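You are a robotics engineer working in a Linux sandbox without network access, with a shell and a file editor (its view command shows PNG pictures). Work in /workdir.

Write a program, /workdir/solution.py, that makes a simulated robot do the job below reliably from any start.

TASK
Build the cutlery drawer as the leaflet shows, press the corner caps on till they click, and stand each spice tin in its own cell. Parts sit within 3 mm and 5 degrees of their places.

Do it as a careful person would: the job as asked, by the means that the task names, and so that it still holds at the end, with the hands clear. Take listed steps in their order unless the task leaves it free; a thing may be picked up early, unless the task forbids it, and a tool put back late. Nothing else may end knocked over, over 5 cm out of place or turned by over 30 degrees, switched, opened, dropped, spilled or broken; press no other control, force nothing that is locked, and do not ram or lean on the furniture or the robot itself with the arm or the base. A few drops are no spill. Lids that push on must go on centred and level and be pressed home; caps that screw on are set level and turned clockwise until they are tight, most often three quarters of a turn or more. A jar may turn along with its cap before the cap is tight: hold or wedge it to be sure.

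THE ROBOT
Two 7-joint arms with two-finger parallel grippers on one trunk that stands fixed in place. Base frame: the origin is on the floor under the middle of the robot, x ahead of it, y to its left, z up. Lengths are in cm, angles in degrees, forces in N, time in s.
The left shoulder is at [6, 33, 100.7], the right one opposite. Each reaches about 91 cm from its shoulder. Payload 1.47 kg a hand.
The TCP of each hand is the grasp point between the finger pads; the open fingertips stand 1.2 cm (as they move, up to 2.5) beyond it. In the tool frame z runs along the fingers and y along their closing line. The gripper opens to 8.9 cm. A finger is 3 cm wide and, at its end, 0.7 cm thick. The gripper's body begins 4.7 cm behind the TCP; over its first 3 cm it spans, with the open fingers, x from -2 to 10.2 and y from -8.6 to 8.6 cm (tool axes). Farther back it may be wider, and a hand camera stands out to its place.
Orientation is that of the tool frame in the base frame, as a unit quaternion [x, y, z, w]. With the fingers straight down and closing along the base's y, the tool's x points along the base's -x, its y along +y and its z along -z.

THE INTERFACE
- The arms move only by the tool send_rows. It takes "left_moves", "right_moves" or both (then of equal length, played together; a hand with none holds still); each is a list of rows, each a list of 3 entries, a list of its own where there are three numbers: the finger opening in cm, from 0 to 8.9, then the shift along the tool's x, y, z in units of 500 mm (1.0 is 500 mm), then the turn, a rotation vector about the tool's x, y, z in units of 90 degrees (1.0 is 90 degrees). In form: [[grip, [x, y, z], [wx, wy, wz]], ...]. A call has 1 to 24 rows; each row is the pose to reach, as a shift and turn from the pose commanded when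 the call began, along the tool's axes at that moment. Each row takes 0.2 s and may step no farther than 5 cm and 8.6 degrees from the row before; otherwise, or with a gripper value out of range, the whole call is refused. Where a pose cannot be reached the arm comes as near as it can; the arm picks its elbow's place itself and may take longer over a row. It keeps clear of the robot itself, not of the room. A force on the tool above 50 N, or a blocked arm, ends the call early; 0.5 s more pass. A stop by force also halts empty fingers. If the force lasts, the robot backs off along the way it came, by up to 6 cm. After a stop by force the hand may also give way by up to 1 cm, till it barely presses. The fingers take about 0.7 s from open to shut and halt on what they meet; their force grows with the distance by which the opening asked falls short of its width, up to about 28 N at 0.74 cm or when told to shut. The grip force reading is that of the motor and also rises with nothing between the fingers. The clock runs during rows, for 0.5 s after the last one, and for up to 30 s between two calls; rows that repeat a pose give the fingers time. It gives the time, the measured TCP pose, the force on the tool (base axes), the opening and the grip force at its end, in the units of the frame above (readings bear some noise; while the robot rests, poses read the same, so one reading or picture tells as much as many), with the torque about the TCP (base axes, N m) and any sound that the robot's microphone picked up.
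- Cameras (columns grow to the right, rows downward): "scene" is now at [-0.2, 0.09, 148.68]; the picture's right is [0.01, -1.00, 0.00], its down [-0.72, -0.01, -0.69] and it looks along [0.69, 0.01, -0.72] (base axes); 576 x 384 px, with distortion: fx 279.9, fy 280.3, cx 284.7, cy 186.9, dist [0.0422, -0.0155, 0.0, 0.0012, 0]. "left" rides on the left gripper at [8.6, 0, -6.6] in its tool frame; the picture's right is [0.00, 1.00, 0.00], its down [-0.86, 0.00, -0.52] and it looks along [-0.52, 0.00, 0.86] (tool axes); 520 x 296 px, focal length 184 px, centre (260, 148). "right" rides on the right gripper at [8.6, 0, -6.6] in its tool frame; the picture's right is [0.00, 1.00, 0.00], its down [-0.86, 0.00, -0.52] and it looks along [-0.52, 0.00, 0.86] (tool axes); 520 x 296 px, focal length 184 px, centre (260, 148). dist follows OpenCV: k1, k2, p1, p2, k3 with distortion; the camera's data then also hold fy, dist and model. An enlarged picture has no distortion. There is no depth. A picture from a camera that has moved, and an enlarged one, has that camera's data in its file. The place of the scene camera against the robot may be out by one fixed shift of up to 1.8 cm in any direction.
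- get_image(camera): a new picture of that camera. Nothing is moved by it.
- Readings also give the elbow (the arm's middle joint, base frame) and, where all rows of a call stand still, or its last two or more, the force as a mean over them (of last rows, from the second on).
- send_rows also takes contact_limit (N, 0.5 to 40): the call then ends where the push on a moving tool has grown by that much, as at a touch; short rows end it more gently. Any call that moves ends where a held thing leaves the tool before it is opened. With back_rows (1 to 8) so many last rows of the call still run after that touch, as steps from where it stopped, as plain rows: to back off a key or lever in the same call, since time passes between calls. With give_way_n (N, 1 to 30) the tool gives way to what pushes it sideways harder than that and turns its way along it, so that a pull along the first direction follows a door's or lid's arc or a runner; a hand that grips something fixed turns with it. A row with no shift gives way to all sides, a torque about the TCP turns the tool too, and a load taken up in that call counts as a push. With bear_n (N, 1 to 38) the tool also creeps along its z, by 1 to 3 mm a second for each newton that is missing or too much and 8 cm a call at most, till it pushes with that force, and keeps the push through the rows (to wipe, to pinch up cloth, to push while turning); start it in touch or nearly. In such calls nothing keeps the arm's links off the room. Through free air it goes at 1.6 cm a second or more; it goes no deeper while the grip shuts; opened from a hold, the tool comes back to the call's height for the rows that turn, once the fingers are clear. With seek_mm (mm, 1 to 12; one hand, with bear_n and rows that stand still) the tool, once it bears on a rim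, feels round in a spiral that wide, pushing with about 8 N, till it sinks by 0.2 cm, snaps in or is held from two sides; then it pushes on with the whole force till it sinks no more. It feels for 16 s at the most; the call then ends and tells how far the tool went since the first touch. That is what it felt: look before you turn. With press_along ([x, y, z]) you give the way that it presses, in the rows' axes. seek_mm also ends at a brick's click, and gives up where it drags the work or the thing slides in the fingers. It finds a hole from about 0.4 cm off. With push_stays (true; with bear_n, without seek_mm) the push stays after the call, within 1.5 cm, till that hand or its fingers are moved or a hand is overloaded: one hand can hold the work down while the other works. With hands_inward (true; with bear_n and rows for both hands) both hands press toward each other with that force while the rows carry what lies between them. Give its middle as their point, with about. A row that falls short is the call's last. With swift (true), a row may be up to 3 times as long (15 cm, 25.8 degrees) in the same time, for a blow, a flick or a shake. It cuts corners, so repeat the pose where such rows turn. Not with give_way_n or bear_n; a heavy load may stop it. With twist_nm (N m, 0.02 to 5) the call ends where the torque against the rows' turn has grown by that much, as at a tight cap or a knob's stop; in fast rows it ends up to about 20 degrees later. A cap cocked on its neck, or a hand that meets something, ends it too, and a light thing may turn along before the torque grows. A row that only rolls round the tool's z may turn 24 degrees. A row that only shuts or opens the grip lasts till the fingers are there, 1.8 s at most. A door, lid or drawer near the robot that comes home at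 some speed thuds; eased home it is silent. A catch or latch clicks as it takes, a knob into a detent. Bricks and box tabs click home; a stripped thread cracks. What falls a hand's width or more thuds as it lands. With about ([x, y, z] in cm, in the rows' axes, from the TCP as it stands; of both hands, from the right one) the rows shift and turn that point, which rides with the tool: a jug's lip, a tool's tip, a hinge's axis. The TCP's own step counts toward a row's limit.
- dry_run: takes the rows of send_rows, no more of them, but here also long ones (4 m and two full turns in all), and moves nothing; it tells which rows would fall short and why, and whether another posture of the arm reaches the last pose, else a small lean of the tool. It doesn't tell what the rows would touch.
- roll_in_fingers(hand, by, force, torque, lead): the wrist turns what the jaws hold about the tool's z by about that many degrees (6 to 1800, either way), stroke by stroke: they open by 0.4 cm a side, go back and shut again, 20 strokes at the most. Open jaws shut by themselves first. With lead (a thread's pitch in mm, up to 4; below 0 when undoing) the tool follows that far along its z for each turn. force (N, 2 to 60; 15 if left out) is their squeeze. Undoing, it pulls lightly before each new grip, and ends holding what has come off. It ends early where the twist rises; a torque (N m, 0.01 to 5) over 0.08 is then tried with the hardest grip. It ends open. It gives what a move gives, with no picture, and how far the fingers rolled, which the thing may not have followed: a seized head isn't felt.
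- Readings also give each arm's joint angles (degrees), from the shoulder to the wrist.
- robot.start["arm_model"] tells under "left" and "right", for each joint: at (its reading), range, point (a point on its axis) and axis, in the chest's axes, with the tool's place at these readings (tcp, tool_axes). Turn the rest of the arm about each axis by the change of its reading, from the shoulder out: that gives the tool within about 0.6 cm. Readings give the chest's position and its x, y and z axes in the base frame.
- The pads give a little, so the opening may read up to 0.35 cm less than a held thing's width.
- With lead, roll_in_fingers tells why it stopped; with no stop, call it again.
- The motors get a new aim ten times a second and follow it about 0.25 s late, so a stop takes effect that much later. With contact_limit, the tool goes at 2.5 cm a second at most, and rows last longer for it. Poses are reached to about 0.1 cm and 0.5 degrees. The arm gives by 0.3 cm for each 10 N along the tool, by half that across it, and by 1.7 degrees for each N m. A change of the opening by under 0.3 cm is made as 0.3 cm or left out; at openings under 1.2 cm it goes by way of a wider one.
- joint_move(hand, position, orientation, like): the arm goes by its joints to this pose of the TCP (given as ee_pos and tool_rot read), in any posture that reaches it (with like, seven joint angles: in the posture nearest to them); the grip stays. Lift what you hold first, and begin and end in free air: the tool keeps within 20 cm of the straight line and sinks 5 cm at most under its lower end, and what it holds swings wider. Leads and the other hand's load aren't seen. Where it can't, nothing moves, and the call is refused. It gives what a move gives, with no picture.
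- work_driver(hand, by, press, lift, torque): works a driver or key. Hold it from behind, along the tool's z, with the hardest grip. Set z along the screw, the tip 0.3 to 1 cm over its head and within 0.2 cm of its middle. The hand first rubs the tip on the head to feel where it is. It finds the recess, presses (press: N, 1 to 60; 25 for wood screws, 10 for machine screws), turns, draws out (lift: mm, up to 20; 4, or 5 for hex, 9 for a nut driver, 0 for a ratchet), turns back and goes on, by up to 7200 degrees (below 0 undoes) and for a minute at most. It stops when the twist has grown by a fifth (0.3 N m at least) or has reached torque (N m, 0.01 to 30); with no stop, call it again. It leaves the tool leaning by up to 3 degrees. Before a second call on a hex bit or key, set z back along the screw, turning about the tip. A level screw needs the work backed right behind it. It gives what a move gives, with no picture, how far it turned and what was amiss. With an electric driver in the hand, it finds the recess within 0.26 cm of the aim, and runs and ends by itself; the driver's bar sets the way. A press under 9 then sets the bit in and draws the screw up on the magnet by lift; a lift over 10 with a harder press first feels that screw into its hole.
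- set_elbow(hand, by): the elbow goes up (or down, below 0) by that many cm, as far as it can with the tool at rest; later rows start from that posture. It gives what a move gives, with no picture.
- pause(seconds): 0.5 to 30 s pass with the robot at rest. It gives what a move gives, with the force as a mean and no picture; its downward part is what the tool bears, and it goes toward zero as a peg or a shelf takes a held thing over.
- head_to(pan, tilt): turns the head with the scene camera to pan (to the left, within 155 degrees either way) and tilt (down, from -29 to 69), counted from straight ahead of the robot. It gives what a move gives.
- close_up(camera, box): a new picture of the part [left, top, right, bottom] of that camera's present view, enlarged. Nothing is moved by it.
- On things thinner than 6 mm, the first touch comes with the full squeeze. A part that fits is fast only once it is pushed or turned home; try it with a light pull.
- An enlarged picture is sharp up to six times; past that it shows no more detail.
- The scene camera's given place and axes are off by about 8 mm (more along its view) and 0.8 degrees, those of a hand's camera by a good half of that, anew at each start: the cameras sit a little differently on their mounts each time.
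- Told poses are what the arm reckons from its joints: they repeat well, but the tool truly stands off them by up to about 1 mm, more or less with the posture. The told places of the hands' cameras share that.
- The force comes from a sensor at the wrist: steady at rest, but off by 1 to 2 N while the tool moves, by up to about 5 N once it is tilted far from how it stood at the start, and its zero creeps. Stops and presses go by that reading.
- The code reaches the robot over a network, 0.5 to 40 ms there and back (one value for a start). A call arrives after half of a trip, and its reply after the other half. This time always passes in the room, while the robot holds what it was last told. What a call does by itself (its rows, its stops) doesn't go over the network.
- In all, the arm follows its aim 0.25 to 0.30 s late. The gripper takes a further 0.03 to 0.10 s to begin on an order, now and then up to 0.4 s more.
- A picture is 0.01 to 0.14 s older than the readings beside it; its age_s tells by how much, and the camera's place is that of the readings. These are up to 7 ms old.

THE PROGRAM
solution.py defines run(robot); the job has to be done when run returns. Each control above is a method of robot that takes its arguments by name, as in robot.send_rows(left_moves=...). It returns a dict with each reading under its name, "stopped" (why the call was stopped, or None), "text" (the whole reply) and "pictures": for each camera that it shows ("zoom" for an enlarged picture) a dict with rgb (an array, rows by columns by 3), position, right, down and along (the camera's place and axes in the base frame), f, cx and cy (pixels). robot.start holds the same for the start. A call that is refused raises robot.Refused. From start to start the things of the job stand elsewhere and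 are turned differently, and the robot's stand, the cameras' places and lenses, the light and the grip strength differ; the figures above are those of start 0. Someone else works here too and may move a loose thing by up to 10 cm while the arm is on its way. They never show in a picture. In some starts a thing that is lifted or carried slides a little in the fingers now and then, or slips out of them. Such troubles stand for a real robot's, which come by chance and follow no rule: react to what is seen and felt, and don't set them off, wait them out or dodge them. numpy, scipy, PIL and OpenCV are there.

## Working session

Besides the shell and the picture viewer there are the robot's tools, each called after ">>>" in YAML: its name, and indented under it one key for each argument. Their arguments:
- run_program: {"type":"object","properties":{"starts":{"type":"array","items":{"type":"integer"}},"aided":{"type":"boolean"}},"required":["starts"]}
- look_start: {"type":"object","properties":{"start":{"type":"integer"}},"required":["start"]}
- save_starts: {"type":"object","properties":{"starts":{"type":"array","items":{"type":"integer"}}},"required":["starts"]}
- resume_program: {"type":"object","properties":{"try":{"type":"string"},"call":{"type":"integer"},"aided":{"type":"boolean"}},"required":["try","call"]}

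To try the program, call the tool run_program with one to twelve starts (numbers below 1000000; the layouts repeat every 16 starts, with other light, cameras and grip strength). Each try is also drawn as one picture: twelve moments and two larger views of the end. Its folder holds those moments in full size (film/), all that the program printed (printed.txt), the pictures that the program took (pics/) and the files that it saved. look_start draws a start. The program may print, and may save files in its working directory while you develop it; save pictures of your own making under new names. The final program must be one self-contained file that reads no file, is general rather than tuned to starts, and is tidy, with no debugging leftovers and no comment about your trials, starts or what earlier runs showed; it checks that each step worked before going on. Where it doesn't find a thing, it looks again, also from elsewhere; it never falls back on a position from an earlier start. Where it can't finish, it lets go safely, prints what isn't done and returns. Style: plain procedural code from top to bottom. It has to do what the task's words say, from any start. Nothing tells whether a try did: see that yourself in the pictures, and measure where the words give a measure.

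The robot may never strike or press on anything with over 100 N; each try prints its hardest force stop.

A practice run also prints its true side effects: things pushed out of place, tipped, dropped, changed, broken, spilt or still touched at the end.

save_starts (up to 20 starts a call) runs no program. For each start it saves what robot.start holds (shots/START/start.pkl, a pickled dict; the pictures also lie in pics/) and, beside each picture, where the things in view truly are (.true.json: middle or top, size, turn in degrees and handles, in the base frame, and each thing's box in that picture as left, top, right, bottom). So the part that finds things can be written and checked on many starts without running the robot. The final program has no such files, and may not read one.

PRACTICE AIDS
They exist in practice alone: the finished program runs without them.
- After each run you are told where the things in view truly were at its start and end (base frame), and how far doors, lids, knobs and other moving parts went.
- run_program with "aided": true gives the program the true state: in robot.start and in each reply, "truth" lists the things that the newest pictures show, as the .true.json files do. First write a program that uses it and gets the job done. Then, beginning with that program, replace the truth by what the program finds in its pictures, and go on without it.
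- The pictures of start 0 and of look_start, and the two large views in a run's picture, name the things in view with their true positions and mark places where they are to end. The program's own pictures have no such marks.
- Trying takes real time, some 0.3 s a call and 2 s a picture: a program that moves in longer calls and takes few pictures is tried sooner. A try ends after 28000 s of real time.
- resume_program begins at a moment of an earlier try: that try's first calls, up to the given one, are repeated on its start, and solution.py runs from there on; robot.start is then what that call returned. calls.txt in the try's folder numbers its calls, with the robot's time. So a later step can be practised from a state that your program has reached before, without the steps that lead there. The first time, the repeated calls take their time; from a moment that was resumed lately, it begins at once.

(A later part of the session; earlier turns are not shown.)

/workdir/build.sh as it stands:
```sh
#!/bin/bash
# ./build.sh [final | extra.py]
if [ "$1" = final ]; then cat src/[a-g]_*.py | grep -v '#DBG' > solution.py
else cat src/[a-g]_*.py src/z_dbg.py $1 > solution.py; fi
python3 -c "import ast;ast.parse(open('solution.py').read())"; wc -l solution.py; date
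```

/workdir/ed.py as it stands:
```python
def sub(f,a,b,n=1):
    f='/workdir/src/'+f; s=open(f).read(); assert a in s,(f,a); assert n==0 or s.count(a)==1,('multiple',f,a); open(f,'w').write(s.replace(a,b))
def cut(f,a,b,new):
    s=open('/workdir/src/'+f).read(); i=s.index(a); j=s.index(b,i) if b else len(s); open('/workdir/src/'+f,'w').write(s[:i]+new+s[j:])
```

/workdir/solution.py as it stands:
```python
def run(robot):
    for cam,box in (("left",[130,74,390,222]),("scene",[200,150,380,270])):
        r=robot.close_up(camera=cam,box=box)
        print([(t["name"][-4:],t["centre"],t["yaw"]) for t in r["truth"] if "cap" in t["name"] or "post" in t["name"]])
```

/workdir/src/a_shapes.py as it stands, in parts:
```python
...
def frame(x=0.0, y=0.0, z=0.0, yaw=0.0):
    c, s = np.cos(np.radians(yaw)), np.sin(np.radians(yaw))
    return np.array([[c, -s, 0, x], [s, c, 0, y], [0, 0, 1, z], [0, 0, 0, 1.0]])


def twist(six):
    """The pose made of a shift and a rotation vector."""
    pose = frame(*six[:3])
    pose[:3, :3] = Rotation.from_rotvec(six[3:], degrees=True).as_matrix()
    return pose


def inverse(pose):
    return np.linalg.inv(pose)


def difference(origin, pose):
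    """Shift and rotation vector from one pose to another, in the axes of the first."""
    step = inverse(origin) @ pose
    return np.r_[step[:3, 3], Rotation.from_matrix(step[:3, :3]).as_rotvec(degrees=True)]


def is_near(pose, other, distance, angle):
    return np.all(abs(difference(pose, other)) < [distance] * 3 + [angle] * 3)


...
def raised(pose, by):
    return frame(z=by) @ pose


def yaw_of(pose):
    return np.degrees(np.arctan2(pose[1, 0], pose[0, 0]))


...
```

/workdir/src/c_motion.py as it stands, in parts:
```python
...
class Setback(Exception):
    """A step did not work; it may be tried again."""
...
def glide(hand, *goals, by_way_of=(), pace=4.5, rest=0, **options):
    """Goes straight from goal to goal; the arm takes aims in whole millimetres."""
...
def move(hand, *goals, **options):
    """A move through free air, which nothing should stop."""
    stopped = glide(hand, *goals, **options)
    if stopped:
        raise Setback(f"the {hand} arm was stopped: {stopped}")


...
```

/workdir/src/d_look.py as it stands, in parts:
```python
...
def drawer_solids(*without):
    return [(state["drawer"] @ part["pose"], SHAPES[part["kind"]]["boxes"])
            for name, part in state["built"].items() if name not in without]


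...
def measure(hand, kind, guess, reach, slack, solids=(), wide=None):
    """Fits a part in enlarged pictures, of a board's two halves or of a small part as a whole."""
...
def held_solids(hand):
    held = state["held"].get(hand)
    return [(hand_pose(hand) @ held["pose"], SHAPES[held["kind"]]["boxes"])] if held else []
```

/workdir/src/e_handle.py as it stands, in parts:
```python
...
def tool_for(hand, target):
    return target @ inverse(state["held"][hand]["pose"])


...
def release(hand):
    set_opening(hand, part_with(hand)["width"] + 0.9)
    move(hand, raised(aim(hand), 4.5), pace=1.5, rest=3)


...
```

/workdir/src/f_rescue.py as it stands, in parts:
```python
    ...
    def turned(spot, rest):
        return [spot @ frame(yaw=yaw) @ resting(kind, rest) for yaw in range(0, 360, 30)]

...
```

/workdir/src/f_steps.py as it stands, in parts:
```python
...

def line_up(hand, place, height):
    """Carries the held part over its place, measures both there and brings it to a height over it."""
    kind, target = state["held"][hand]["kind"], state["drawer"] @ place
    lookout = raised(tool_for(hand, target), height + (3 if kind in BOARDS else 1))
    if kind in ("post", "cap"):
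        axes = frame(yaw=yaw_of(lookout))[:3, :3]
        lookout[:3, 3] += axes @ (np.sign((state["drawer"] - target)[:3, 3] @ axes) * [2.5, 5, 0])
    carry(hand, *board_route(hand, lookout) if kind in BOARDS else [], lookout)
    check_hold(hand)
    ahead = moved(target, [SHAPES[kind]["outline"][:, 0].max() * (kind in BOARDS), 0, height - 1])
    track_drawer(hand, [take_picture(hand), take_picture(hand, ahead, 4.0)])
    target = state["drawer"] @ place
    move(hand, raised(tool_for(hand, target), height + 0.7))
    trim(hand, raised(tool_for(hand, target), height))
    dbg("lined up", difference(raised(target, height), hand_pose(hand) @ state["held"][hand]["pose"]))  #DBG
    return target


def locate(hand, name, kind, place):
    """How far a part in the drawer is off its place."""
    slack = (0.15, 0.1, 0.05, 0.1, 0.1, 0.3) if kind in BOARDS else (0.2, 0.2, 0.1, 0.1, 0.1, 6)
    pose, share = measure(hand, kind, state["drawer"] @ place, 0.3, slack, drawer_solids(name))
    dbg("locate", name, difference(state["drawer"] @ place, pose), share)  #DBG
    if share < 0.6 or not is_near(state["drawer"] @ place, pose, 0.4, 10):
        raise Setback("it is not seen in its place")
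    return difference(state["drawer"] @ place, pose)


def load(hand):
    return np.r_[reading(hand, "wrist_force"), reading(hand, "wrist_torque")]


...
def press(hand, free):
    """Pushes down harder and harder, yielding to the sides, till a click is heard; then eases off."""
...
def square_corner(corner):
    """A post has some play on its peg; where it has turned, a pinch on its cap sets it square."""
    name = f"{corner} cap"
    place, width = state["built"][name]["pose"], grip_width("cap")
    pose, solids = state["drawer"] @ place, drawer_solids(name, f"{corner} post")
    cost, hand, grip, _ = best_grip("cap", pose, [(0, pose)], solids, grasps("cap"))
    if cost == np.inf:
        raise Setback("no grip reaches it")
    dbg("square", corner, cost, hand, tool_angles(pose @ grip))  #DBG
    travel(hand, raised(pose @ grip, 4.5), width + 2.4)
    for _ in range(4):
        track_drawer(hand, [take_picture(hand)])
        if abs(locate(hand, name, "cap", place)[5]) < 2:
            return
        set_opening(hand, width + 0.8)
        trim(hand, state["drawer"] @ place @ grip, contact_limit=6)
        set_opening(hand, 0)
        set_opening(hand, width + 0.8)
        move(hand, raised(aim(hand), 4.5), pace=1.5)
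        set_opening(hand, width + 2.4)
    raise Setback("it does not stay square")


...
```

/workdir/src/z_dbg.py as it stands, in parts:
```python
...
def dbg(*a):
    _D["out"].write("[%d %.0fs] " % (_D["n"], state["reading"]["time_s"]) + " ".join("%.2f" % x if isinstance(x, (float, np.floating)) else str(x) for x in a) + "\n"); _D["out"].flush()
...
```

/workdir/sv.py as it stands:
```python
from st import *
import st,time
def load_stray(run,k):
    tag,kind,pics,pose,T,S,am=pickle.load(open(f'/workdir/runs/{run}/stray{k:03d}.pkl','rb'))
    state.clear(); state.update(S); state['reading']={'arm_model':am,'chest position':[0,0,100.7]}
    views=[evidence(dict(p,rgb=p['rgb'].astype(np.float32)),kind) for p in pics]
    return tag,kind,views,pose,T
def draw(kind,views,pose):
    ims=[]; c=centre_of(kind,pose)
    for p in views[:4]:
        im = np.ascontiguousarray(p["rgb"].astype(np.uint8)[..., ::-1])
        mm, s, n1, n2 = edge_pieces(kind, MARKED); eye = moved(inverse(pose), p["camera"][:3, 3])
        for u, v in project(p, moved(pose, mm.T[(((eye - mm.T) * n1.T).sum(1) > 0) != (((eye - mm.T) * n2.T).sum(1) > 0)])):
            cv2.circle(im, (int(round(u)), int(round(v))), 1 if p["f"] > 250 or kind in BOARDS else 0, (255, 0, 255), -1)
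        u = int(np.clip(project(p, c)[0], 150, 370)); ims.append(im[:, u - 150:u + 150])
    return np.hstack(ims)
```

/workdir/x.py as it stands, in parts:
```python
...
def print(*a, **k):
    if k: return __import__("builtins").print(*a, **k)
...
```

```bash
cd /workdir && cat src/d_stray.py
```

```text
# ---------------------------------------------------------------- finding a part in any pose
# Many poses are tried: the part's silhouette has to lie, in all views, on edges that no known thing explains.

SECTORS = 8
ROUGH, FINE, MARKED = range(3)
CUBE_TURNS = Rotation.create_group("O").as_matrix().round()
NOTCHES = {"long wall": (DIVIDER_YS, 6, 4), "short wall": ([RAIL_X], 6, 4),
           "rail": (DIVIDER_YS, 6, 3), "divider": ([RAIL_X], 0, 3.1)}
UP, NO_FACE = np.array([0, 0, 1]), np.zeros(3)


def prism(sides, height):
    """The edges of a convex prism, each as its ends and the normals of the two faces that meet there."""
    sides, top = np.array(sides, float), height * UP
    normals = np.cross(sides[:, 1] - sides[:, 0], UP)
    return [edge for (a, b), normal, previous in zip(sides, normals, np.roll(normals, 1, axis=0))
            for edge in ((a, b, normal, -UP), (a + top, b + top, normal, UP), (a, a + top, normal, previous))]


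def marks(kind):
    """The edges that tell which way round a part is."""
    def on_face(segments, normal):
        return [(np.array(a), np.array(b), normal, NO_FACE) for a, b in segments]

    if kind in BOARDS:
        xs, mouth, base = NOTCHES[kind]
        return [edge for x in xs for side in (-SLOT, SLOT) for y in (-0.4, 0.4)
                for edge in on_face([((x + side, y, mouth), (x + side, y, base))], (0, y, 0))]
    if kind == "post":
        return (prism(square(0.55, POST_HEIGHT), STUD_TOP - POST_HEIGHT)
                + on_face(ring(POST_SECTION, POST_HEIGHT), UP) + on_face(ring(POST_SECTION, 0) + square(0.45, 0), -UP)
                + on_face([((POST, y, 0), (POST, y, POST_HEIGHT)) for y in (-SLOT, SLOT)], (1, 0, 0))
                + on_face([((x, -POST, 0), (x, -POST, POST_HEIGHT)) for x in (-SLOT, SLOT)], (0, -1, 0)))
    return on_face(square(0.62, 0), -UP) if kind == "cap" else []


@lru_cache
def edge_pieces(kind, detail):
    """Short pieces of a part's edges: their middles, their spans and their two normals."""
    x, y = SHAPES[kind]["size"][:2] / 2 - [EAR * (kind in OAK), 0]
    edges = prism(circle(x, 0, 30) if kind in TIN_YS else rectangle(-x, x, -y, y, 0), SHAPES[kind]["height"])
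    pieces = []
    for a, b, *normals in edges + marks(kind) * (detail == MARKED):
        count = int((1.6 if detail == ROUGH else 3.2) * np.linalg.norm(b - a) ** 0.5)
        pieces += [(a + (b - a) * (k + 0.5) / count, (b - a) / count, *normals) for k in range(count)]
    return np.float32(pieces).transpose(1, 2, 0)


def render(picture, solids):
    """The solids as the camera would see them: their depth, and their faces in arbitrary colours."""
    size = picture["rgb"].shape[1::-1]
    rays = np.dstack([(np.dstack(np.meshgrid(*map(np.arange, size))) - picture["centre"]) / picture["f"],
                      np.ones(size[::-1])])
    depth, faces = np.full(size[::-1], 1e3, np.float32), np.zeros(rays.shape, np.float32)
    for pose, boxes in solids:
        view = inverse(pose) @ picture["camera"]
        for box in boxes:
            corners = np.clip(project(picture, moved(pose, box_points(box, np.inf))), 0, size).astype(int)
            (left, top), (right, bottom) = corners.min(axis=0), corners.max(axis=0) + 2
            window = np.s_[top:bottom, left:right]
            hits = (box.reshape(3, 2).T - view[:3, 3])[:, None, None] / (rays[window] @ view[:3, :3].T + 1e-9)
            enter, leave = hits.min(axis=0).max(axis=2), hits.max(axis=0).min(axis=2)
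            shows = (0 < enter) & (enter < np.minimum(leave, depth[window]))
            depth[window][shows] = enter[shows]
            faces[window][shows] = state["dice"].uniform(0, 255, (3, 3))[hits.min(axis=0).argmax(axis=2)[shows]]
    return depth, faces


def edge_distances(rgb):
    """For each sector of directions, how far each pixel is from an edge that runs that way."""
    shade = cv2.GaussianBlur(200 * np.log(rgb + 25), (0, 0), 0.7)
    dx, dy = cv2.Sobel(shade, -1, 1, 0), cv2.Sobel(shade, -1, 0, 1)
    edges = cv2.Canny(dx.astype(np.int16), dy.astype(np.int16), 25, 50, L2gradient=True) > 0
    sectors = np.arctan2(-2 * (dx * dy).sum(axis=2), (dy * dy - dx * dx).sum(axis=2)) * SECTORS / 2 / np.pi
    return np.array([cv2.distanceTransform(np.uint8(~edges | (abs(wrapped(sectors - k, SECTORS)) > 0.9)), cv2.DIST_L2, 5)
                     for k in range(SECTORS)]).clip(0, 99)


def evidence(picture, kind):
    """A picture with the depth of the known things, a blurred and a sharp map of the merit of edges,
    and a map of the merit of colours."""
    solids = [picture["fingers"], *obstacles()]
    depth, faces = render(picture, solids)
    bare = render(picture, [solid for solid in solids if solid[1] is not SHAPES["floor"]["boxes"]])[0] > 999
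    colours = cv2.blur(np.where(has_colour(kind, cv2.blur(picture["rgb"], (2, 2))), bare, -1.0), (3, 3))
    depth[cv2.dilate(np.uint8(depth < 13), np.ones((9, 9), np.uint8), borderValue=1) > 0] = 0
    distances, known = edge_distances(picture["rgb"]), edge_distances(faces) < 2.1
    fresh = [cv2.distanceTransform(layer, cv2.DIST_L2, 5).clip(0, 99) for layer in np.uint8((distances > 0) | known)]
    merits = []
    for width in (4.5, 1.6):
        nearness = np.exp(-np.square(fresh) / width ** 2)
        clutter = np.array([cv2.blur(layer, (25, 25)) for layer in nearness])
        merits.append(np.maximum(nearness - 0.3 - 0.7 * clutter, np.where(known, 0, -1), dtype=np.float32))
    return dict(picture, depth=depth, merits=merits, colours=colours)


def pixels_of(view, points):
    """The rows and columns of points in the camera's frame, and which of them no known thing hides."""
    u, v = (np.clip(points[k] / np.maximum(points[2], 1) * view["f"] + float(view["centre"][k] + 0.5),
                    0, view["depth"].shape[1 - k] - 1).astype(np.int32) for k in (0, 1))
    return v, u, points[2] < view["depth"][v, u] + 0.6


def merit_of(poses, kind, views, detail):
    """For each pose, the merit of what would be seen of the part and the length of its edges, over all views."""
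    middles, spans, *normals = edge_pieces(kind, detail)
    face = np.float32([SHAPES[kind]["size"] * (x, 0, z) for x in np.linspace(-0.43, 0.43, 4) for z in (0.2, 0.8)]).T
    merit = length = 0
    for view in views:
        seen = np.float32(inverse(view["camera"]) @ poses)
        turns, shifts = seen[:, :3, :3].transpose(1, 0, 2), seen[:, :3, 3].T[..., None]
        points, steps, eyes = turns @ middles + shifts, turns @ spans, -(turns * shifts).sum(axis=0)
        one, other = (eyes @ normal > (middles * normal).sum(axis=0) for normal in normals)
        dx, dy = steps[:2] - points[:2] / np.maximum(points[2], 1) * steps[2]
        v, u, shows = pixels_of(view, points)
        sectors = np.rint(np.arctan2(dy, dx) * (SECTORS / np.pi)).astype(np.int32) % SECTORS
        lengths = np.sqrt(dx * dx + dy * dy) * (one != other) * shows
        merit += (view["merits"][min(detail, FINE)][sectors, v, u] * lengths).sum(axis=1)
        length += lengths.sum(axis=1)
        if kind in BOARDS and detail != MARKED:
            v, u, shows = pixels_of(view, turns @ face + shifts)
            merit += (view["colours"][v, u] * shows).sum(axis=1)
    return merit, length


def heights_over(relief, poses, kind):
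    """How far the part would be, in each pose, above what is under it."""
    skin = SHAPES[kind]["skin"] if kind in BOARDS else edge_pieces(kind, MARKED)[0].T
    points = skin @ poses[:, :3, :3].transpose(0, 2, 1) + poses[:, None, :3, 3]
    return (points[..., 2] - ground(relief, points)).min(axis=1)


def poses_from(kind, centres, turns):
    poses = np.tile(np.eye(4), (len(turns), 1, 1))
    poses[:, :3, :3], poses[:, :3, 3] = turns, centres - turns @ SHAPES[kind]["centre"]
    return poses


def look_alikes(kind, pose):
    """The poses in which a part fills the same room."""
    size = SHAPES[kind]["size"]
    turns = CUBE_TURNS[np.all(abs(CUBE_TURNS) @ size == size, axis=1)]
    return poses_from(kind, centre_of(kind, pose), pose[:3, :3] @ turns)


def random_poses(kind, spot, radius, count):
    """Poses on the table round a spot, up to wall height over it; some lie on a face and some lean."""
    dice = state["dice"]
    turns = dice.choice(CUBE_TURNS[CUBE_TURNS[:, 2, 0] == 0] if kind in BOARDS else CUBE_TURNS, count)
    lean = dice.uniform(-1, 1, (count, 3)) * ([45, 15, 15] if kind in BOARDS else 45) * dice.integers(2, size=(count, 3))
    turns = (Rotation.from_euler("z", dice.uniform(0, 360, (count, 1)), degrees=True).as_matrix() @ turns
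             @ Rotation.from_rotvec(lean, degrees=True).as_matrix())
    spots = dice.uniform(*np.clip([spot[:2] - radius, spot[:2] + radius], *WORK_AREA), (count, 2))
    heights = state["table"] + 8 * dice.random(count) ** 1.5 + abs(turns[:, 2]) @ SHAPES[kind]["size"] / 2
    return poses_from(kind, np.c_[spots, heights], turns)


def best_pose(kind, views, poses):
    """Lets the best of some poses climb by ever smaller random steps; those that float or sink in lose merit.
    Gives the winner and by how much its merit exceeds what chance would give, for each cm of the part's size."""
    slim, wide, size = relief_of(obstacles(), -0.25), relief_of(obstacles(), 0.5), SHAPES[kind]["size"]
    levers = np.r_[1, 1, 1, np.sqrt(size @ size - size ** 2) / 2]

    def merits(poses, detail):
        values = np.concatenate([merit_of(poses[k:k + 999], kind, views, detail)[0] for k in range(0, len(poses), 999)])
        if detail == ROUGH:
            return values
        unreal = np.maximum(-heights_over(slim, poses, kind), heights_over(wide, poses, kind)) - 0.15
        unreal = np.clip(0.3 * unreal + (poses[:, 0, 3] < WORK_AREA[0][0] - 4), 0, 0.8)
        return values + abs(values) * (0.015 * (poses[:, 2, 2] + poses[:, 0, 0] * (kind in BOARDS)) - unreal)

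    values = merits(poses, ROUGH)
    for count, detail, step, rounds in ((1000, ROUGH, 0.6, 5), (300, ROUGH, 0.35, 5), (100, FINE, 0.25, 12),
                                        (3, MARKED, 0.12, 15), (3, MARKED, 0.04, 25)):
        poses = poses[np.argsort(-values)[:count]]
        if detail == MARKED:
            poses = np.vstack([look_alikes(kind, pose) for pose in poses])
        for _ in range(rounds):
            poses = np.repeat(poses, 12, axis=0)
            nudges = state["dice"].standard_t(3, (len(poses), 6)) * state["dice"].integers(2, size=(len(poses), 6))
            nudges *= step / levers
            nudges[::12] = 0
            centres = poses[:, :3] @ np.c_[SHAPES[kind]["centre"] + nudges[:, :3], np.ones(len(poses))][..., None]
            poses = poses_from(kind, centres[..., 0], poses[:, :3, :3] @ Rotation.from_rotvec(nudges[:, 3:]).as_matrix())
            values = merits(poses, detail).reshape(-1, 12)
            poses, values = poses[12 * np.arange(len(values)) + values.argmax(axis=1)], values.max(axis=1)
    best = poses[[values.argmax()]]
    return best[0], (merits(best, FINE) - 0.1 * merit_of(best, kind, views, FINE)[1])[0] / size.sum()


def lid_end_up(kind, views, pose):
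    """A tin's pose with the lid at the end that has the lid's colour."""
    def likeness(pose):
        return pose[2, 2] + sum(colour_fits(view, kind, pose) - top_colour(view, kind, pose).mean() / 500
                                for view in views)

    return max(look_alikes(kind, pose), key=likeness)


def look_round(kind, spot, margin=None):
    """Four views of a spot from different sides, enlarged where a margin round it is given."""
    hand, views = "left" if spot[1] > 0 else "right", []
    for dx, dy in ((-3, 12), (-11, 1), (-3, -12), (4, -1)):
        picture = look_down(hand, spot[0] + dx, spot[1] + dy * SIDE[hand], 31)
        views.append(evidence(take_picture(hand, spot, margin) if margin else picture, kind))
    return views


def find_stray(kind, known):
    """The pose of a part that is known to be where it was last, or else is somewhere round there or farther off."""
    last = state["last seen"]
    spots = [np.array([x, y, state["table"]]) for x in (60, 78) for y in (-42, -21, 0, 21, 42)]
    for spot in [last] + sorted(spots, key=lambda spot: np.linalg.norm(spot - last)):
        views = [] if known else look_round(kind, spot)
        for _ in range(2 + known):
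            middle, seeds = spot, []
            if views:
                pose, surplus = best_pose(kind, views, random_poses(kind, spot, 20, 300000))
                middle, seeds = centre_of(kind, pose), [pose]
                dbg_stray("rough", kind, views, pose, surplus)  #DBG
                if surplus < 0.05:
                    break
            close = look_round(kind, middle, None if kind in BOARDS else 9)
            seeds += list(random_poses(kind, middle, 2 + SHAPES[kind]["size"].max() / 4, 60000))
            pose, surplus = best_pose(kind, close, np.array(seeds))
            pose = lid_end_up(kind, close, pose) if kind in TIN_YS else pose
            dbg_stray("close", kind, close, pose, surplus)  #DBG
            if surplus > (0.7 if kind in BOARDS else 0.25) and any(colour_fits(view, kind, pose) for view in close):
                return pose
            views, known = (look_round(kind, spot) if known else views) + close, False
    raise Lost(f"the {kind} was not found")
```

```bash
cd /workdir && cat src/f_rescue.py; cat x.py; cat t12.py
```

```text
# ---------------------------------------------------------------- standing up a part that has fallen

RESTS = [twist([0, 0, 0, *turn, 0]) for turn in ((0, 0), (90, 0), (-90, 0), (0, 90), (0, -90), (180, 0))]
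HAND_OVER = np.array([61, 0, 22])       # where two hands turn a board over, with its height above the table


def settled(kind, pose):
    """A found pose, set level and on its ground where it very nearly is so."""
    if kind in TIN_YS:
        pose = pose @ frame(yaw=np.degrees(np.arctan2(pose[2, 1], pose[2, 0])))
    if SHAPES[kind]["period"] == 180 and pose[0, 0] < 0:
        pose = pose @ frame(yaw=180)
    turn = Rotation.align_vectors(UP, pose[:3, :3] @ pose[2, :3].round())[0].as_matrix() @ pose[:3, :3]
    level = poses_from(kind, centre_of(kind, pose), turn[None])
    level = raised(level[0], -heights_over(relief_of(obstacles(), -0.4), level, kind)[0])
    return level if abs(moved(level - pose, SHAPES[kind]["skin"])).max() < 0.38 else pose


def stands(thing):
    """Whether a part stands upright; a board has to stand in a rack."""
    if thing["kind"] in BOARDS:
        return any(np.all(abs(difference(slot, thing["pose"])) < [5, 0.5, 0.3, 8, 1, 3]) for slot in state["racks"])
    return thing["pose"][2, 2] > 0.998


@lru_cache
def all_grasps(kind):
    """For each way to turn the tool to a part: its grasps and their costs, which are low where
    the pads cover much of the part near its middle."""
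    form, groups = SHAPES[kind], []
    middle, surface = form["size"] * UP / 2, box_points(form["boxes"], 0.3)
    for turn in [cube @ twist([0, 0, 0, 0, tilt, 0])[:3, :3] for cube in CUBE_TURNS for tilt in range(0, 90, 15)]:
        axis, costs, grips = abs(turn[:, 1]).argmax(), [], []
        if form["size"][axis] > WIDE_OPEN - 0.8:
            continue
        face = ((surface[surface[:, axis] > surface[:, axis].max() - 0.01] - middle) @ turn)[:, ::2]
        for aside in [0, *np.outer([0.6, 1.2, 2, 3, 4.5, 6, 8, 10], [1, -1]).flat]:
            strip = face[abs(face[:, 0] - aside) < 1.4]
            for depth in (0.55, 1, 1.5, 2, 2.6, 3.2)[2 * (kind in TIN_YS):] * (len(strip) > 7):
                tip = strip[:, 1].min() + depth
                patch = strip[strip[:, 1] < tip]
                costs.append(90 / len(patch) + np.linalg.norm(patch.mean(axis=0)) + abs(patch[:, 0].mean() - aside))
                point = middle + turn @ [aside, 0, tip - fingertip(form["size"][axis])]
                grips.append(np.vstack([np.c_[turn, point], [0, 0, 0, 1]]))
        groups.append((np.array(costs), np.array(grips)))
    return groups


def resting(kind, rest):
    """A part's pose when it lies on a face, over the origin."""
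    x, y, _ = centre_of(kind, rest)
    return frame(-x, -y, -moved(rest, SHAPES[kind]["skin"])[:, 2].min()) @ rest


def free_grasps(kind, pose, end, solids):
    """For each way to turn the tool, the best grasp that has room at a pose and, at the end, stays above z = 0."""
    round_fingers, round_body = relief_of(solids, 0.125), relief_of([*solids, (pose, SHAPES[kind]["boxes"])], 0.5)
    found = []
    for costs, grips in all_grasps(kind):
        downward = -(pose @ grips[0])[2, 2], -(end @ grips[0])[2, 2]
        if min(downward) < 0.4:
            continue
        width = grip_width(kind, grips[0])
        gripper = np.vstack([gripper_points(width + 0.8), gripper_points(width)[gripper_points(width)[:, 2] > 1]])
        turned, shifts = gripper @ grips[0, :3, :3].T, grips[:, None, :3, 3]
        points = moved(pose, turned + shifts)
        below = np.where(gripper[:, 2] > -4.6, ground(round_fingers, points), ground(round_body, points))
        room = np.minimum(points[..., 2] - below, moved(end, turned + shifts)[..., 2]).min(axis=1)
        costs = costs + 100 * (room < 0.2)
        if costs.min() < 14:
            found.append((costs.min() + 10 * (2 - sum(downward)), grips[costs.argmin()]))
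    return found


def free_spots(kind, near):
    """Spots on the drawer floor and on the table beside it, those with the most room round them first."""
    relief, spots = relief_of(obstacles(), 0), []
    inside = [state["drawer"] @ frame(x, y, FLOOR_TOP) for x in (-4, 1) for y in (-6, 0, 6)]
    outside = [frame(x, y * side, state["table"]) for x in (59, 64, 69, 74) for y in (41, 45, 49) for side in (1, -1)]
    for poses in (inside, outside):
        rooms = CELL * cv2.distanceTransform(np.uint8(relief < poses[0][2, 3] + 0.2), cv2.DIST_L2, 5)
        spots += [(np.linalg.norm(pose[:3, 3] - near) / 6 - min(room, 10), pose) for pose in poses
                  for room in [ground(rooms, pose[:3, 3])] if room > SHAPES[kind]["size"].max() / 2 + 2]
    return [pose for _, pose in sorted(spots, key=first)[:14]]


def free_slots(kind):
    return [place for slot in state["racks"] if not any(overlap(thing, slot) for thing in state["loose"])
            for place in same_places(kind, frame(*slot[:3, 3]))]


def landings(kind, pose, rest, solids):
    """Lists of targets at which a part rests so, with the costs of what then remains to stand it up."""
    def turned(spot, rest):
        return [spot @ frame(yaw=yaw) @ resting(kind, rest) for yaw in range(0, 360, 30)]

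    upright, following = rest[2, 2] > 0.5, RESTS[int(rest[2, 2] < -0.5)]
    if kind not in BOARDS:
        onward = free_grasps(kind, raised(resting(kind, rest), state["table"]), resting(kind, following), [])
        for spot in free_spots(kind, pose[:3, 3]):
            ends = [(20 * (rest[2, 2] < -0.5), end) for end in turned(spot, following)]
            yield [(0 if upright else best_grip(kind, target, ends, solids, onward)[0], target)
                   for target in turned(spot, rest)]
    elif abs(rest[2, 0]) < 0.5:
        turns = np.array([(frame(yaw=yaw) @ rest)[:3, :3] for yaw in (90, -90)])
        yield free_slots(kind) * int(upright) + [(25, air) for air in poses_from(kind, hand_over()[:3, 3], turns)]


def hand_over():
    return raised(frame(*HAND_OVER), state["table"])


def plan_move(kind, pose, solids):
    """How to move a part one step nearer to standing free: (cost, hand, grasp, target)."""
    best = np.inf, None, None, None
    body = gripper_points(0)[gripper_points(0)[:, 2] > -13]
    for rest in RESTS:
        aloft = kind in BOARDS and rest is not RESTS[0]
        grips = [(cost, grip) for cost, grip in free_grasps(kind, pose, raised(resting(kind, rest), 20 * aloft), solids)
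                 if not aloft or abs(moved(grip, body)[:, 0]).max() < SHAPES[kind]["size"][0] / 2 + 1.5]
        for targets in landings(kind, pose, rest, solids) if grips else ():
            best = min(best, best_grip(kind, pose, targets, solids, grips), key=first)
            if best[0] < (22 if rest is RESTS[0] else 45):
                return best
    return best


def turn_over(hand, pose):
    """The other hand takes the held board by its end and rolls it upright. Then this hand takes it
    anew from above and stands it in a rack."""
    helper, kind = OTHER[hand], state["held"][hand]["kind"]
    level = tool_pose(centre_of(kind, pose), 0, 0, 90 * SIDE[hand])
    level = level @ frame(z=3.3 - SHAPES[kind]["size"][0] / 2 - fingertip(grip_width(kind)))
    lean = round(np.degrees(np.arctan2(pose[:3, 2] @ np.cross(UP, level[:3, 2]), pose[2, 2])))
    start = 0 if abs(lean) == 90 else -np.copysign(90, lean or -level[2, 1])
    rolls = [frame(yaw=start + lean * share) for share in np.linspace(0, 1, 26)]
    state["opening"][helper] = 3.5
    move(helper, level @ frame(z=-8))
    move(helper, by_way_of=[level @ frame(z=-8, yaw=yaw) for yaw in np.linspace(0, start, 13)], rest=3)
    shut_on(helper, kind, pose, inverse(pose) @ level @ rolls[0])
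    release(hand)
    move(hand, raised(aim(hand), 4))
    move(helper, by_way_of=[aim(helper) @ inverse(rolls[0]) @ roll for roll in rolls], rest=3)
    pose = level @ frame(yaw=lean) @ inverse(level) @ pose
    grips = [grasp(kind, heading, 0, 0, 2.9) for heading in (0, 180)]
    _, grip, slot = min(((strain(hand, slot @ grip) + min(strain(hand, pose @ grip), 50), grip, slot)
                         for grip in grips for _, slot in free_slots(kind)), key=first)
    state["opening"][hand] = 3.0
    move(hand, raised(pose @ grip, 5), rest=3)
    shut_on(hand, kind, pose, grip)
    part_with(helper)
    set_opening(helper, 3.5)
    move(helper, aim(helper) @ frame(z=-8), pace=2)
    park(helper)
    put_down(hand, slot)


def touch(point, solids):
    """Sets closed fingertips on a point from above. Tells the hand, and its load before the touch."""
    options = []
    for heading, tilt, roll in product(range(-90, 91, 30), range(10, 61, 10), (0, 20, -20)):
        pose = tool_pose(point, heading + yaw_of(state["drawer"]), tilt, roll) @ frame(1.2, 0, -fingertip(0))
        cost = (tilt + abs(roll)) / 4 + 60 * max(0, 0.5 - clearance(pose, 0, solids))
        options += [(cost + strain(hand, pose), hand, pose) for hand in SIDE]
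    cost, hand, pose = min(options, key=first)
    if cost == np.inf:
        raise Setback("it is out of reach")
    approach(hand, raised(pose, 4), 0)
    trim(hand, raised(pose, 1.2), contact_limit=6)
    free = load(hand)
    glide(hand, raised(aim(hand), -2.5), pace=0.2, contact_limit=4)
    return hand, free


def draw_out(kind, pose):
    """Bears on a part with the fingertips and draws it a little way, to where a grip has room."""
    skin, centre, solids = moved(pose, SHAPES[kind]["skin"]), centre_of(kind, pose), obstacles()
    slim = relief_of(solids, -0.25)

    def drawback(shift):
        way = np.array([frame(*shift * share) @ pose for share in np.linspace(0, 1, 7)])
        gaps = heights_over(slim, way, kind)
        if gaps.min() < min(gaps[0], 0) - 0.25 or shift[0] < min(0, WORK_AREA[0][0] + 4 - centre[0]):
            return 100 + np.linalg.norm(shift) - np.sign(shift[0])
        return min([25] + [cost for cost, _ in free_grasps(kind, way[-1], way[-1], solids)]) + np.linalg.norm(shift)

    along = pose[:3, abs(pose[2, :3]).argmin()] * (1 - UP)
    shifts = [moved(frame(yaw=yaw), length * along) for yaw in range(0, 360, 45) for length in (2.5, 5.5)]
    shift = min(shifts, key=lambda shift: drawback(shift) + 3 * state["dice"].random())
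    hand, _ = touch(max(skin, key=lambda point: point[2] - 0.3 * np.linalg.norm((point - centre)[:2])), solids)
    dbg("draw_out", hand, shift)  #DBG
    glide(hand, raised(aim(hand), -0.3), frame(*shift[:2], -0.3) @ aim(hand), pace=0.4, contact_limit=18)
    move(hand, raised(aim(hand), 4), pace=1.5)


def rearrange(kind, pose):
    """One step toward having a part stand free. Where no square grip has room, one that turns the part or
    brushes its neighbours is tried; failing that, the part is drawn into the open."""
    for skew, brush in [(0, 0)] + [(20, 0), (-20, 0)] * (kind not in BOARDS) + [(0, 0.25)]:
        assumed = poses_from(kind, centre_of(kind, pose), (frame(yaw=skew) @ pose)[None, :3, :3])[0]
        solids = [(solid, boxes + brush * np.array([1, -1, 1, -1, 0, 0])) for solid, boxes in obstacles()]
        cost, hand, grip, target = plan_move(kind, assumed, solids)
        if cost < np.inf:
            break
    else:
        return draw_out(kind, pose)
    goal = assumed @ grip
    dbg("MOVE", kind, skew, brush, cost, hand, "w", grip_width(kind, grip), goal[:3, 3], tool_angles(goal), "->", target[:3, 3], "up", target[2, :3], tool_angles(target @ grip))  #DBG
    openings = np.minimum(grip_width(kind, grip) + np.array([2, 1.4, 0.8]), WIDE_OPEN)
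    opening = max(openings, key=lambda opening: min(clearance(goal, opening, obstacles()), 0.2) - opening / 100 * (brush > 0))
    way = UP - goal[:3, 1] * goal[2, 1]
    approach(hand, frame(*6 * way / np.linalg.norm(way)) @ goal, opening)
    shut_on(hand, kind, assumed, grip)
    move(hand, raised(aim(hand), 3), pace=1.0)
    if target[2, 3] < state["table"] + 10:
        state["held"][hand]["refuge"] = target
        return put_down(hand, target)
    carry(hand, tool_for(hand, target))
    trim(hand, tool_for(hand, target))
    return turn_over(hand, target)

_move = move
_DROP = {"at": None}
def print(*a, **k):
    if k: return __import__("builtins").print(*a, **k)
def move(hand, *goals, **options):
    way = options.get("by_way_of")
    if way and goals and _DROP["at"] is not None:
        path = list(way) + line(way[-1], goals[-1], 3.5)
        k = int(_DROP["at"] * len(path)); _DROP["at"] = None
        b = max(0, k - 18)
        if b: follow({hand: path[:b]})
        w = state["held"][hand]["width"]; path = path + path[-1:] * 6
        rows = []
        for i in range(b, k + 4):
            s = difference(aim(hand), path[i]); rows.append([0 if i < k else min(8.9, w + 0.8), list(s[:3] / 50), list(s[3:] / 90)])
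        call("send_rows", **{hand + "_moves": rows}); state["aim"][hand] = path[k + 3]
        dbg("INJECT", state["held"][hand]["kind"], show(path[k + 1] @ state["held"][hand]["pose"]))
        set_opening(hand, 0)
        raise Setback("the held thing left the tool")
    return _move(hand, *goals, **options)
_line_up = line_up
_NEXT = {"at": None}
def line_up(*a):
    _DROP["at"], _NEXT["at"] = _NEXT["at"], None
    return _line_up(*a)
_achieve = achieve
_FAILED = []
def achieve(name, action, *arguments):
    kind = arguments[1] if len(arguments) > 1 else None
    if _FAILED and kind and ("post" in _FAILED or any("wall" in f for f in _FAILED)) and kind.split()[-1] != _FAILED[-1].split()[-1]: return False
    _NEXT["at"] = _MODE.get(name)
    n0 = _D["n"]
    try: ok = _achieve(name, action, *arguments)
    except Exception as e:
        dbg("CRASH", traceback.format_exc()[-900:] if not isinstance(e, Lost) else "lost"); ok = False
    if not ok:
        _FAILED.append(kind or "post"); state["last seen"], state["blocked"] = None, []
        try: recover()
        except Exception: return False
    if name in _MODE or not ok: dbg("RESULT", name, "ok" if ok else "FAILED", n0, _D["n"] - n0)
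    return True
_MODE = {}
_dbg_resume = dbg_resume
def dbg_resume(steps):
    if RESUME: return _dbg_resume(steps)
    key = tuple(np.round(state["reading"]["left_ee_pos"], 2))
    plan_ = pickle.load(open("/workdir/plans.pkl", "rb")); mode = plan_[min(plan_, key=lambda k: np.abs(np.subtract(k, key)).sum())]
    rng = np.random.default_rng(int(abs(sum(key)) * 100) + SEED)
    out = steps[:3]
    for m, (name, kind, place) in zip(mode.replace(" ", ""), leaflet()):
        if m != "-": out.append((name, fit_part, name, kind, place))
        if m == "d": _MODE[name] = rng.uniform(0, 0.9)
    return out
SEED = 1
from sv import *
fs=sorted(glob.glob('runs/%s*/stray*.pkl'%sys.argv[1]))
fs=[f for f in fs if eval(sys.argv[2],dict(zip(('tag','kind'),pickle.load(open(f,'rb'))[:2]),BOARDS=BOARDS,f=f))][int(sys.argv[3])::2]
for f in fs:
    run,k=f.split('/')[1],int(f[-7:-4]); tag,kind,views,pose,T=load_stray(run,k)
    spot=state['last seen'] if tag=='rough' else centre_of(kind,pose)
    p,s=best_pose(kind,views,random_poses(kind,spot,*((20,300000) if tag=='rough' else (2+SHAPES[kind]['size'].max()/4,60000))))
    e=lambda p:'%.1f'%np.linalg.norm(centre_of(kind,p)-T['centre']) if T else '?'
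    print(run[9:],k,tag,kind,'old',e(pose),'new',e(p),'S %.2f'%s,flush=True)
```

```bash
cd /workdir && cp -r src src_bak5 && python3 - <<'E'
from ed import sub,cut
sub('f_steps.py','''def line_up(hand, place, height):''','''def turn_of_post(hand, place):
    """How far the post under a cap's place has turned on its peg."""
    name = next(f"{corner} post" for corner, signs in CORNERS.items() if np.all(signs[:2] * place[:2, 3] > 0))
    offset, share = offset_of(hand, name, "post", state["built"][name]["pose"])
    return offset[5] if share > 0.6 and abs(offset[5]) < 10 else 0


def line_up(hand, place, height):''')
sub('f_steps.py','''    target = state["drawer"] @ place
    move(hand, raised(tool_for(hand, target), height + 0.7))''','''    target = state["drawer"] @ place @ frame(yaw=turn_of_post(hand, place) if kind == "cap" else 0)
    move(hand, raised(tool_for(hand, target), height + 0.7))''')
cut('f_steps.py','def locate(hand','def load(hand','''def offset_of(hand, name, kind, place):
    """How far a part in the drawer is off its place, and the share of its edges that are seen there."""
    slack = (0.15, 0.1, 0.05, 0.1, 0.1, 0.3) if kind in BOARDS else (0.2, 0.2, 0.1, 0.1, 0.1, 6)
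    pose, share = measure(hand, kind, state["drawer"] @ place, 0.3, slack, drawer_solids(name) + held_solids(hand))
    dbg("locate", name, difference(state["drawer"] @ place, pose), share, dbg_true(kind, pose))  #DBG
    return difference(state["drawer"] @ place, pose), share


def locate(hand, name, kind, place):
    """Checks that a part is in its place, and tells how far it is turned."""
    offset, share = offset_of(hand, name, kind, place)
    if share < 0.6 or not is_near(frame(), twist(offset), 0.4, 10):
        raise Setback("it is not seen in its place")
    return offset[5]


''')
sub('f_steps.py','''if abs(locate(hand, name, "cap", place)[5]) < 2:''','''if abs(locate(hand, name, "cap", place)) < 1.5:''')
open('src/z_dbg.py','a').write('''def dbg_true(kind, pose):
    T = [t for t in state["reading"].get("truth") or [] if ("post" if kind == "cap" else kind.split()[0]) in t["name"]]
    T = min(T, key=lambda t: np.linalg.norm(pose[:3, 3] - t["centre"]), default=None)
    return T and ({k: v for k, v in T.items() if k in ("centre", "yaw", "turn", "turn_deg")}, round(yaw_of(pose), 1))
''')
E
python3 -c "
import json,glob
print(json.load(open(glob.glob('/workdir/shots/0/pics/*scene.true.json')[0]))[0] if glob.glob('/workdir/shots/0/pics/*scene.true.json') else glob.glob('/workdir/shots/0/*'))" 2>&1 | cut -c1-600; grep -n "def offset_of" -A18 src/f_steps.py; ./build.sh
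```

```text
Traceback (most recent call last):
  File "<string>", line 3, in <module>
    print(json.load(open(glob.glob('/workdir/shots/0/pics/*scene.true.json')[0]))[0] if glob.glob('/workdir/shots/0/pics/*scene.true.json') else glob.glob('/workdir/shots/0/*'))
          ~~~~~~~~~~~~~~~~~~~~~~~~~~~~~~~~~~~~~~~~~~~~~~~~~~~~~~~~~~~~~~~~~~~~~~~^^^
KeyError: 0
156:def offset_of(hand, name, kind, place):
157-    """How far a part in the drawer is off its place, and the share of its edges that are seen there."""
158-    slack = (0.15, 0.1, 0.05, 0.1, 0.1, 0.3) if kind in BOARDS else (0.2, 0.2, 0.1, 0.1, 0.1, 6)
159-    pose, share = measure(hand, kind, state["drawer"] @ place, 0.3, slack, drawer_solids(name) + held_solids(hand))
160-    dbg("locate", name, difference(state["drawer"] @ place, pose), share, dbg_true(kind, pose))  #DBG
161-    return difference(state["drawer"] @ place, pose), share
162-
163-
164-def locate(hand, name, kind, place):
165-    """Checks that a part is in its place, and tells how far it is turned."""
166-    offset, share = offset_of(hand, name, kind, place)
167-    if share < 0.6 or not is_near(frame(), twist(offset), 0.4, 10):
168-        raise Setback("it is not seen in its place")
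169-    return offset[5]
170-
171-
172-def load(hand):
173-    return np.r_[reading(hand, "wrist_force"), reading(hand, "wrist_torque")]
174-
1935 solution.py
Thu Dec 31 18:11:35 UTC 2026
```

```bash
cd /workdir && python3 -c "
import json,glob
d=json.load(open(glob.glob('/workdir/shots/0/pics/*scene.true.json')[0])); print(d.keys()); print([t for t in d['things'] if 'post' in t['name']][0])" | cut -c1-700; grep -n "def insert" -A16 src/f_steps.py
```

```text
dict_keys(['time_s', 'things'])
{'name': 'corner post', 'centre': [59.1, 36.0, 77.4], 'size': [2.6, 2.6, 6.9], 'yaw': -67.0, 'tilt': 0, 'foot_top_z': [74.0, 80.9], 'box': [172, 198, 186, 218]}
232:def insert(hand, place):
233-    kind = state["held"][hand]["kind"]
234-    target = line_up(hand, place, ENTRY_HEIGHTS[kind][0] + (1.3 if "wall" in kind else 0.7))
235-    free = load(hand)
236-    state["heard"] = []
237-    ease_down(hand, target, ENTRY_HEIGHTS[kind])
238-    if set_down(hand, target, 6) > 0.5:
239-        check_hold(hand)
240-        if gap_to(hand, target) > 0.5:
241-            raise Setback("it does not go all the way down")
242-    if kind == "cap":
243-        press(hand, free)
244-    release(hand)
245-
246-
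247-def fit_part(name, kind, place):
248-    hand, place = fetch(kind, place)
```

```bash
cd /workdir && python3 - <<'E'
from ed import sub,cut
sub('f_steps.py','''        press(hand, free)
    release(hand)
''','''        press(hand, free)
        glide(hand, state["drawer"] @ place @ inverse(target) @ aim(hand), rest=1)
    release(hand)
''')
E
./build.sh; python3 -m pyflakes solution.py 2>&1 | head
```

```text
1936 solution.py
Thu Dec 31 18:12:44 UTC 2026
python3.13: No module named pyflakes
```

>>> run_program:
  starts: [17,19]
  aided: true

```text
start 17: the program ran to its end; ended at 1093 s after 847 calls; force stops 0; side effects: none; picture: runs/029_start17/film.png
truly, at the start (base frame, cm): drawer floor middle [69.3, -1.0, 76.5], turned -80.0 degrees; corner post middle [52.4, 39.1, 77.4], turned -96.0 degrees; corner post middle [53.0, 32.1, 77.4], turned -124.0 degrees; corner post middle [63.3, 37.8, 77.4], turned -122.0 degrees; corner post middle [69.6, 38.6, 77.4], turned -68.0 degrees; long drawer wall middle [69.5, 20.2, 77.4], turned 0.0 degrees; short drawer wall middle [69.5, 28.2, 77.4], turned 0.0 degrees; long drawer wall middle [69.5, 24.2, 77.4], turned 0.0 degrees; short drawer wall middle [70.1, 32.2, 77.4], turned -1.0 degrees; oak cross rail middle [69.5, -22.2, 77.4], turned 0.0 degrees; oak divider middle [69.5, -26.2, 77.4], turned 0.0 degrees; oak divider middle [69.5, -30.2, 77.4], turned 0.0 degrees; oak divider middle [69.7, -34.2, 77.4], turned -1.0 degrees; paprika tin middle [74.5, -46.9, 78.0], turned -68.0 degrees; turmeric tin middle [57.6, -41.7, 78.0], turned -65.0 degrees; basil tin middle [87.1, -31.1, 78.0], turned -79.0 degrees
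truly, at the end (base frame, cm): drawer floor middle [64.9, -1.0, 76.5], turned -81.0 degrees; corner post middle [50.2, 11.9, 79.0], turned -81.0 degrees; corner post middle [74.8, 15.8, 79.0], turned -171.0 degrees; corner post middle [79.6, -13.8, 79.0], turned 99.0 degrees; corner post middle [54.9, -17.7, 79.0], turned 10.0 degrees; long drawer wall middle [77.2, 1.0, 78.6], turned -81.0 degrees; short drawer wall middle [62.5, 13.9, 78.6], turned 9.0 degrees; long drawer wall middle [52.5, -3.0, 78.6], turned -81.0 degrees; short drawer wall middle [67.3, -15.8, 78.6], turned 9.0 degrees; oak cross rail middle [71.6, 0.1, 78.6], turned 99.0 degrees; oak divider middle [63.7, 6.4, 78.6], turned 9.0 degrees; oak divider middle [66.1, -8.4, 78.6], turned 9.0 degrees; oak divider middle [64.9, -1.0, 78.6], turned 9.0 degrees; paprika tin middle [72.6, 11.7, 79.6], turned -55.0 degrees; turmeric tin middle [73.9, 4.2, 79.6], turned -85.0 degrees; basil tin middle [75.0, -3.2, 79.6], turned -103.0 degrees
The drawer is built and filled.

start 19: the program ran to its end; ended at 1107 s after 850 calls; force stops 0; side effects: none; picture: runs/029_start19/film.png
truly, at the start (base frame, cm): drawer floor middle [65.8, -1.4, 76.5], turned -87.0 degrees; corner post middle [53.5, 31.8, 77.4], turned -58.0 degrees; corner post middle [65.6, 38.0, 77.4], turned -78.0 degrees; corner post middle [76.9, 36.6, 77.4], turned -112.0 degrees; corner post middle [84.7, 38.4, 77.4], turned -114.0 degrees; long drawer wall middle [69.5, 20.2, 77.4], turned 0.0 degrees; short drawer wall middle [69.5, 28.2, 77.4], turned 0.0 degrees; long drawer wall middle [69.5, 24.2, 77.4], turned 0.0 degrees; short drawer wall middle [69.5, 32.2, 77.4], turned 0.0 degrees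; oak cross rail middle [69.5, -22.2, 77.4], turned 0.0 degrees; oak divider middle [69.5, -26.2, 77.4], turned 0.0 degrees; oak divider middle [69.5, -30.2, 77.4], turned 0.0 degrees; oak divider middle [69.5, -34.2, 77.4], turned 0.0 degrees; paprika tin middle [71.5, -44.0, 78.0], turned -89.0 degrees; turmeric tin middle [56.0, -42.8, 78.0], turned -114.0 degrees; basil tin middle [78.5, -40.3, 78.0], turned -109.0 degrees
truly, at the end (base frame, cm): drawer floor middle [64.8, -1.1, 76.5], turned -81.0 degrees; corner post middle [50.1, 11.9, 79.0], turned -81.0 degrees; corner post middle [54.6, -17.8, 79.0], turned 8.0 degrees; corner post middle [79.4, -14.0, 79.0], turned 98.0 degrees; corner post middle [74.8, 15.7, 79.0], turned -172.0 degrees; long drawer wall middle [77.1, 0.9, 78.6], turned -81.0 degrees; short drawer wall middle [62.4, 13.8, 78.6], turned 9.0 degrees; long drawer wall middle [52.4, -3.0, 78.6], turned -81.0 degrees; short drawer wall middle [67.1, -15.9, 78.6], turned 9.0 degrees; oak cross rail middle [71.5, 0.0, 78.6], turned 99.0 degrees; oak divider middle [66.0, -8.4, 78.6], turned 9.0 degrees; oak divider middle [64.8, -1.0, 78.6], turned 9.0 degrees; oak divider middle [63.6, 6.4, 78.6], turned 9.0 degrees; paprika tin middle [72.6, 11.6, 79.6], turned -70.0 degrees; turmeric tin middle [73.7, 4.2, 79.6], turned -143.0 degrees; basil tin middle [74.9, -3.2, 79.6], turned -116.0 degrees
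The drawer is built and filled.
```

```bash
cd /workdir; for r in 17 19; do grep -E "locate .* (post|cap)|SETBACK" runs/029_start$r/out.txt | sed -E "s/'centre': \[[^]]*\], //" | cut -c1-150; done
```

```text
[158 198s] locate back right post [-0.04  0.06  0.01  0.01  0.01 -0.2 ] 1.00 ({'yaw': 99.0}, np.float64(-171.0))
[190 241s] locate front right post [-0.02 -0.    0.01 -0.04 -0.01  0.08] 1.00 ({'yaw': 9.0}, np.float64(99.1))
[219 278s] locate front left post [ 0.02 -0.03  0.02 -0.02 -0.02 -0.03] 1.00 ({'yaw': -81.0}, np.float64(9.0))
[247 316s] locate back left post [ 0.05  0.04  0.03  0.01  0.   -0.1 ] 1.00 ({'yaw': -171.0}, np.float64(-81.0))
[434 555s] locate back right post [ 0.    0.02 -0.06 -0.   -0.01  1.28] 1.00 ({'yaw': 100.0}, np.float64(-169.7))
[451 575s] locate back right cap [ 0.03 -0.    0.1  -0.   -0.    0.24] 1.00 ({'yaw': 98.0}, np.float64(9.3))
[468 598s] locate front right post [ 0.    0.02 -0.02 -0.03  0.02 -0.6 ] 1.00 ({'yaw': 8.0}, np.float64(98.4))
[483 616s] locate front right cap [-0.   -0.01  0.05  0.    0.   -0.05] 1.00 ({'yaw': 10.0}, np.float64(8.9))
[499 637s] locate front left post [ 0.02  0.   -0.01  0.   -0.   -0.21] 1.00 ({'yaw': -80.0}, np.float64(8.9))
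[512 652s] locate front left cap [ 0.01 -0.05  0.07  0.    0.   -0.18] 1.00 ({'yaw': -81.0}, np.float64(9.0))
[528 672s] locate back left post [-0.02  0.   -0.04  0.   -0.01 -0.06] 1.00 ({'yaw': -171.0}, np.float64(-81.1))
[543 690s] locate back left cap [-0.09 -0.02  0.06  0.   -0.   -0.59] 1.00 ({'yaw': -171.0}, np.float64(8.4))
[833 1064s] locate back right cap [ 0.08 -0.02  0.1  -0.   -0.    0.26] 1.00 ({'yaw': 99.0}, np.float64(9.4))
[837 1072s] locate front right cap [ 0.02 -0.01  0.05  0.    0.   -0.21] 1.00 ({'yaw': 10.0}, np.float64(8.8))
[841 1080s] locate front left cap [ 0.07  0.06  0.07 -0.    0.   -0.32] 1.00 ({'yaw': -81.0}, np.float64(8.8))
[845 1089s] locate back left cap [-0.04  0.01  0.03  0.   -0.    1.27] 1.00 ({'yaw': -171.0}, np.float64(10.4))
[166 213s] locate back right post [-0.03 -0.03  0.05  0.01 -0.01 -0.26] 1.00 ({'yaw': 98.0}, np.float64(-171.5))
[199 255s] locate front right post [-0.04  0.01  0.01 -0.05 -0.03 -0.05] 1.00 ({'yaw': 9.0}, np.float64(98.6))
[227 293s] locate front left post [ 0.04  0.    0.03 -0.01 -0.02 -0.23] 1.00 ({'yaw': -81.0}, np.float64(8.5))
[254 330s] locate back left post [-0.02 -0.03 -0.02 -0.04 -0.02 -0.06] 1.00 ({'yaw': -171.0}, np.float64(-81.3))
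[433 561s] locate back right post [-0.02  0.01 -0.02 -0.01  0.03 -0.15] 1.00 ({'yaw': 99.0}, np.float64(-171.2))
[448 579s] locate back right cap [ 0.02 -0.02  0.09  0.   -0.    0.03] 1.00 ({'yaw': 99.0}, np.float64(9.0))
[467 601s] locate front right post [ 0.03  0.   -0.   -0.    0.   -1.6 ] 1.00 ({'yaw': 7.0}, np.float64(97.2))
[482 620s] locate front right cap [ 0.12 -0.02  0.1  -0.    0.   -0.04] 1.00 ({'yaw': 8.0}, np.float64(98.8))
[498 640s] locate front left post [ 0.    0.02  0.04 -0.02 -0.   -2.12] 1.00 ({'yaw': -83.0}, np.float64(6.6))
[513 658s] locate front left cap [ 0.05 -0.05  0.05  0.   -0.   -0.07] 1.00 ({'yaw': -81.0}, np.float64(98.7))
[528 677s] locate back left post [-0.01  0.02 -0.    0.04  0.    0.49] 1.00 ({'yaw': -171.0}, np.float64(-80.8))
[542 695s] locate back left cap [ 0.02  0.01  0.08 -0.   -0.    0.03] 1.00 ({'yaw': -171.0}, np.float64(98.7))
[836 1078s] locate back right cap [ 0.02 -0.02  0.06  0.   -0.   -0.38] 1.00 ({'yaw': 98.0}, np.float64(8.5))
[840 1086s] locate front right cap [-0.05  0.06  0.05 -0.   -0.   -0.37] 1.00 ({'yaw': 8.0}, np.float64(98.3))
[844 1094s] locate front left cap [ 0.03 -0.02  0.04  0.    0.   -0.3 ] 1.00 ({'yaw': -81.0}, np.float64(98.7))
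[848 1102s] locate back left cap [-0.01 -0.07  0.1  -0.   -0.   -0.74] 1.00 ({'yaw': -172.0}, np.float64(98.2))
```

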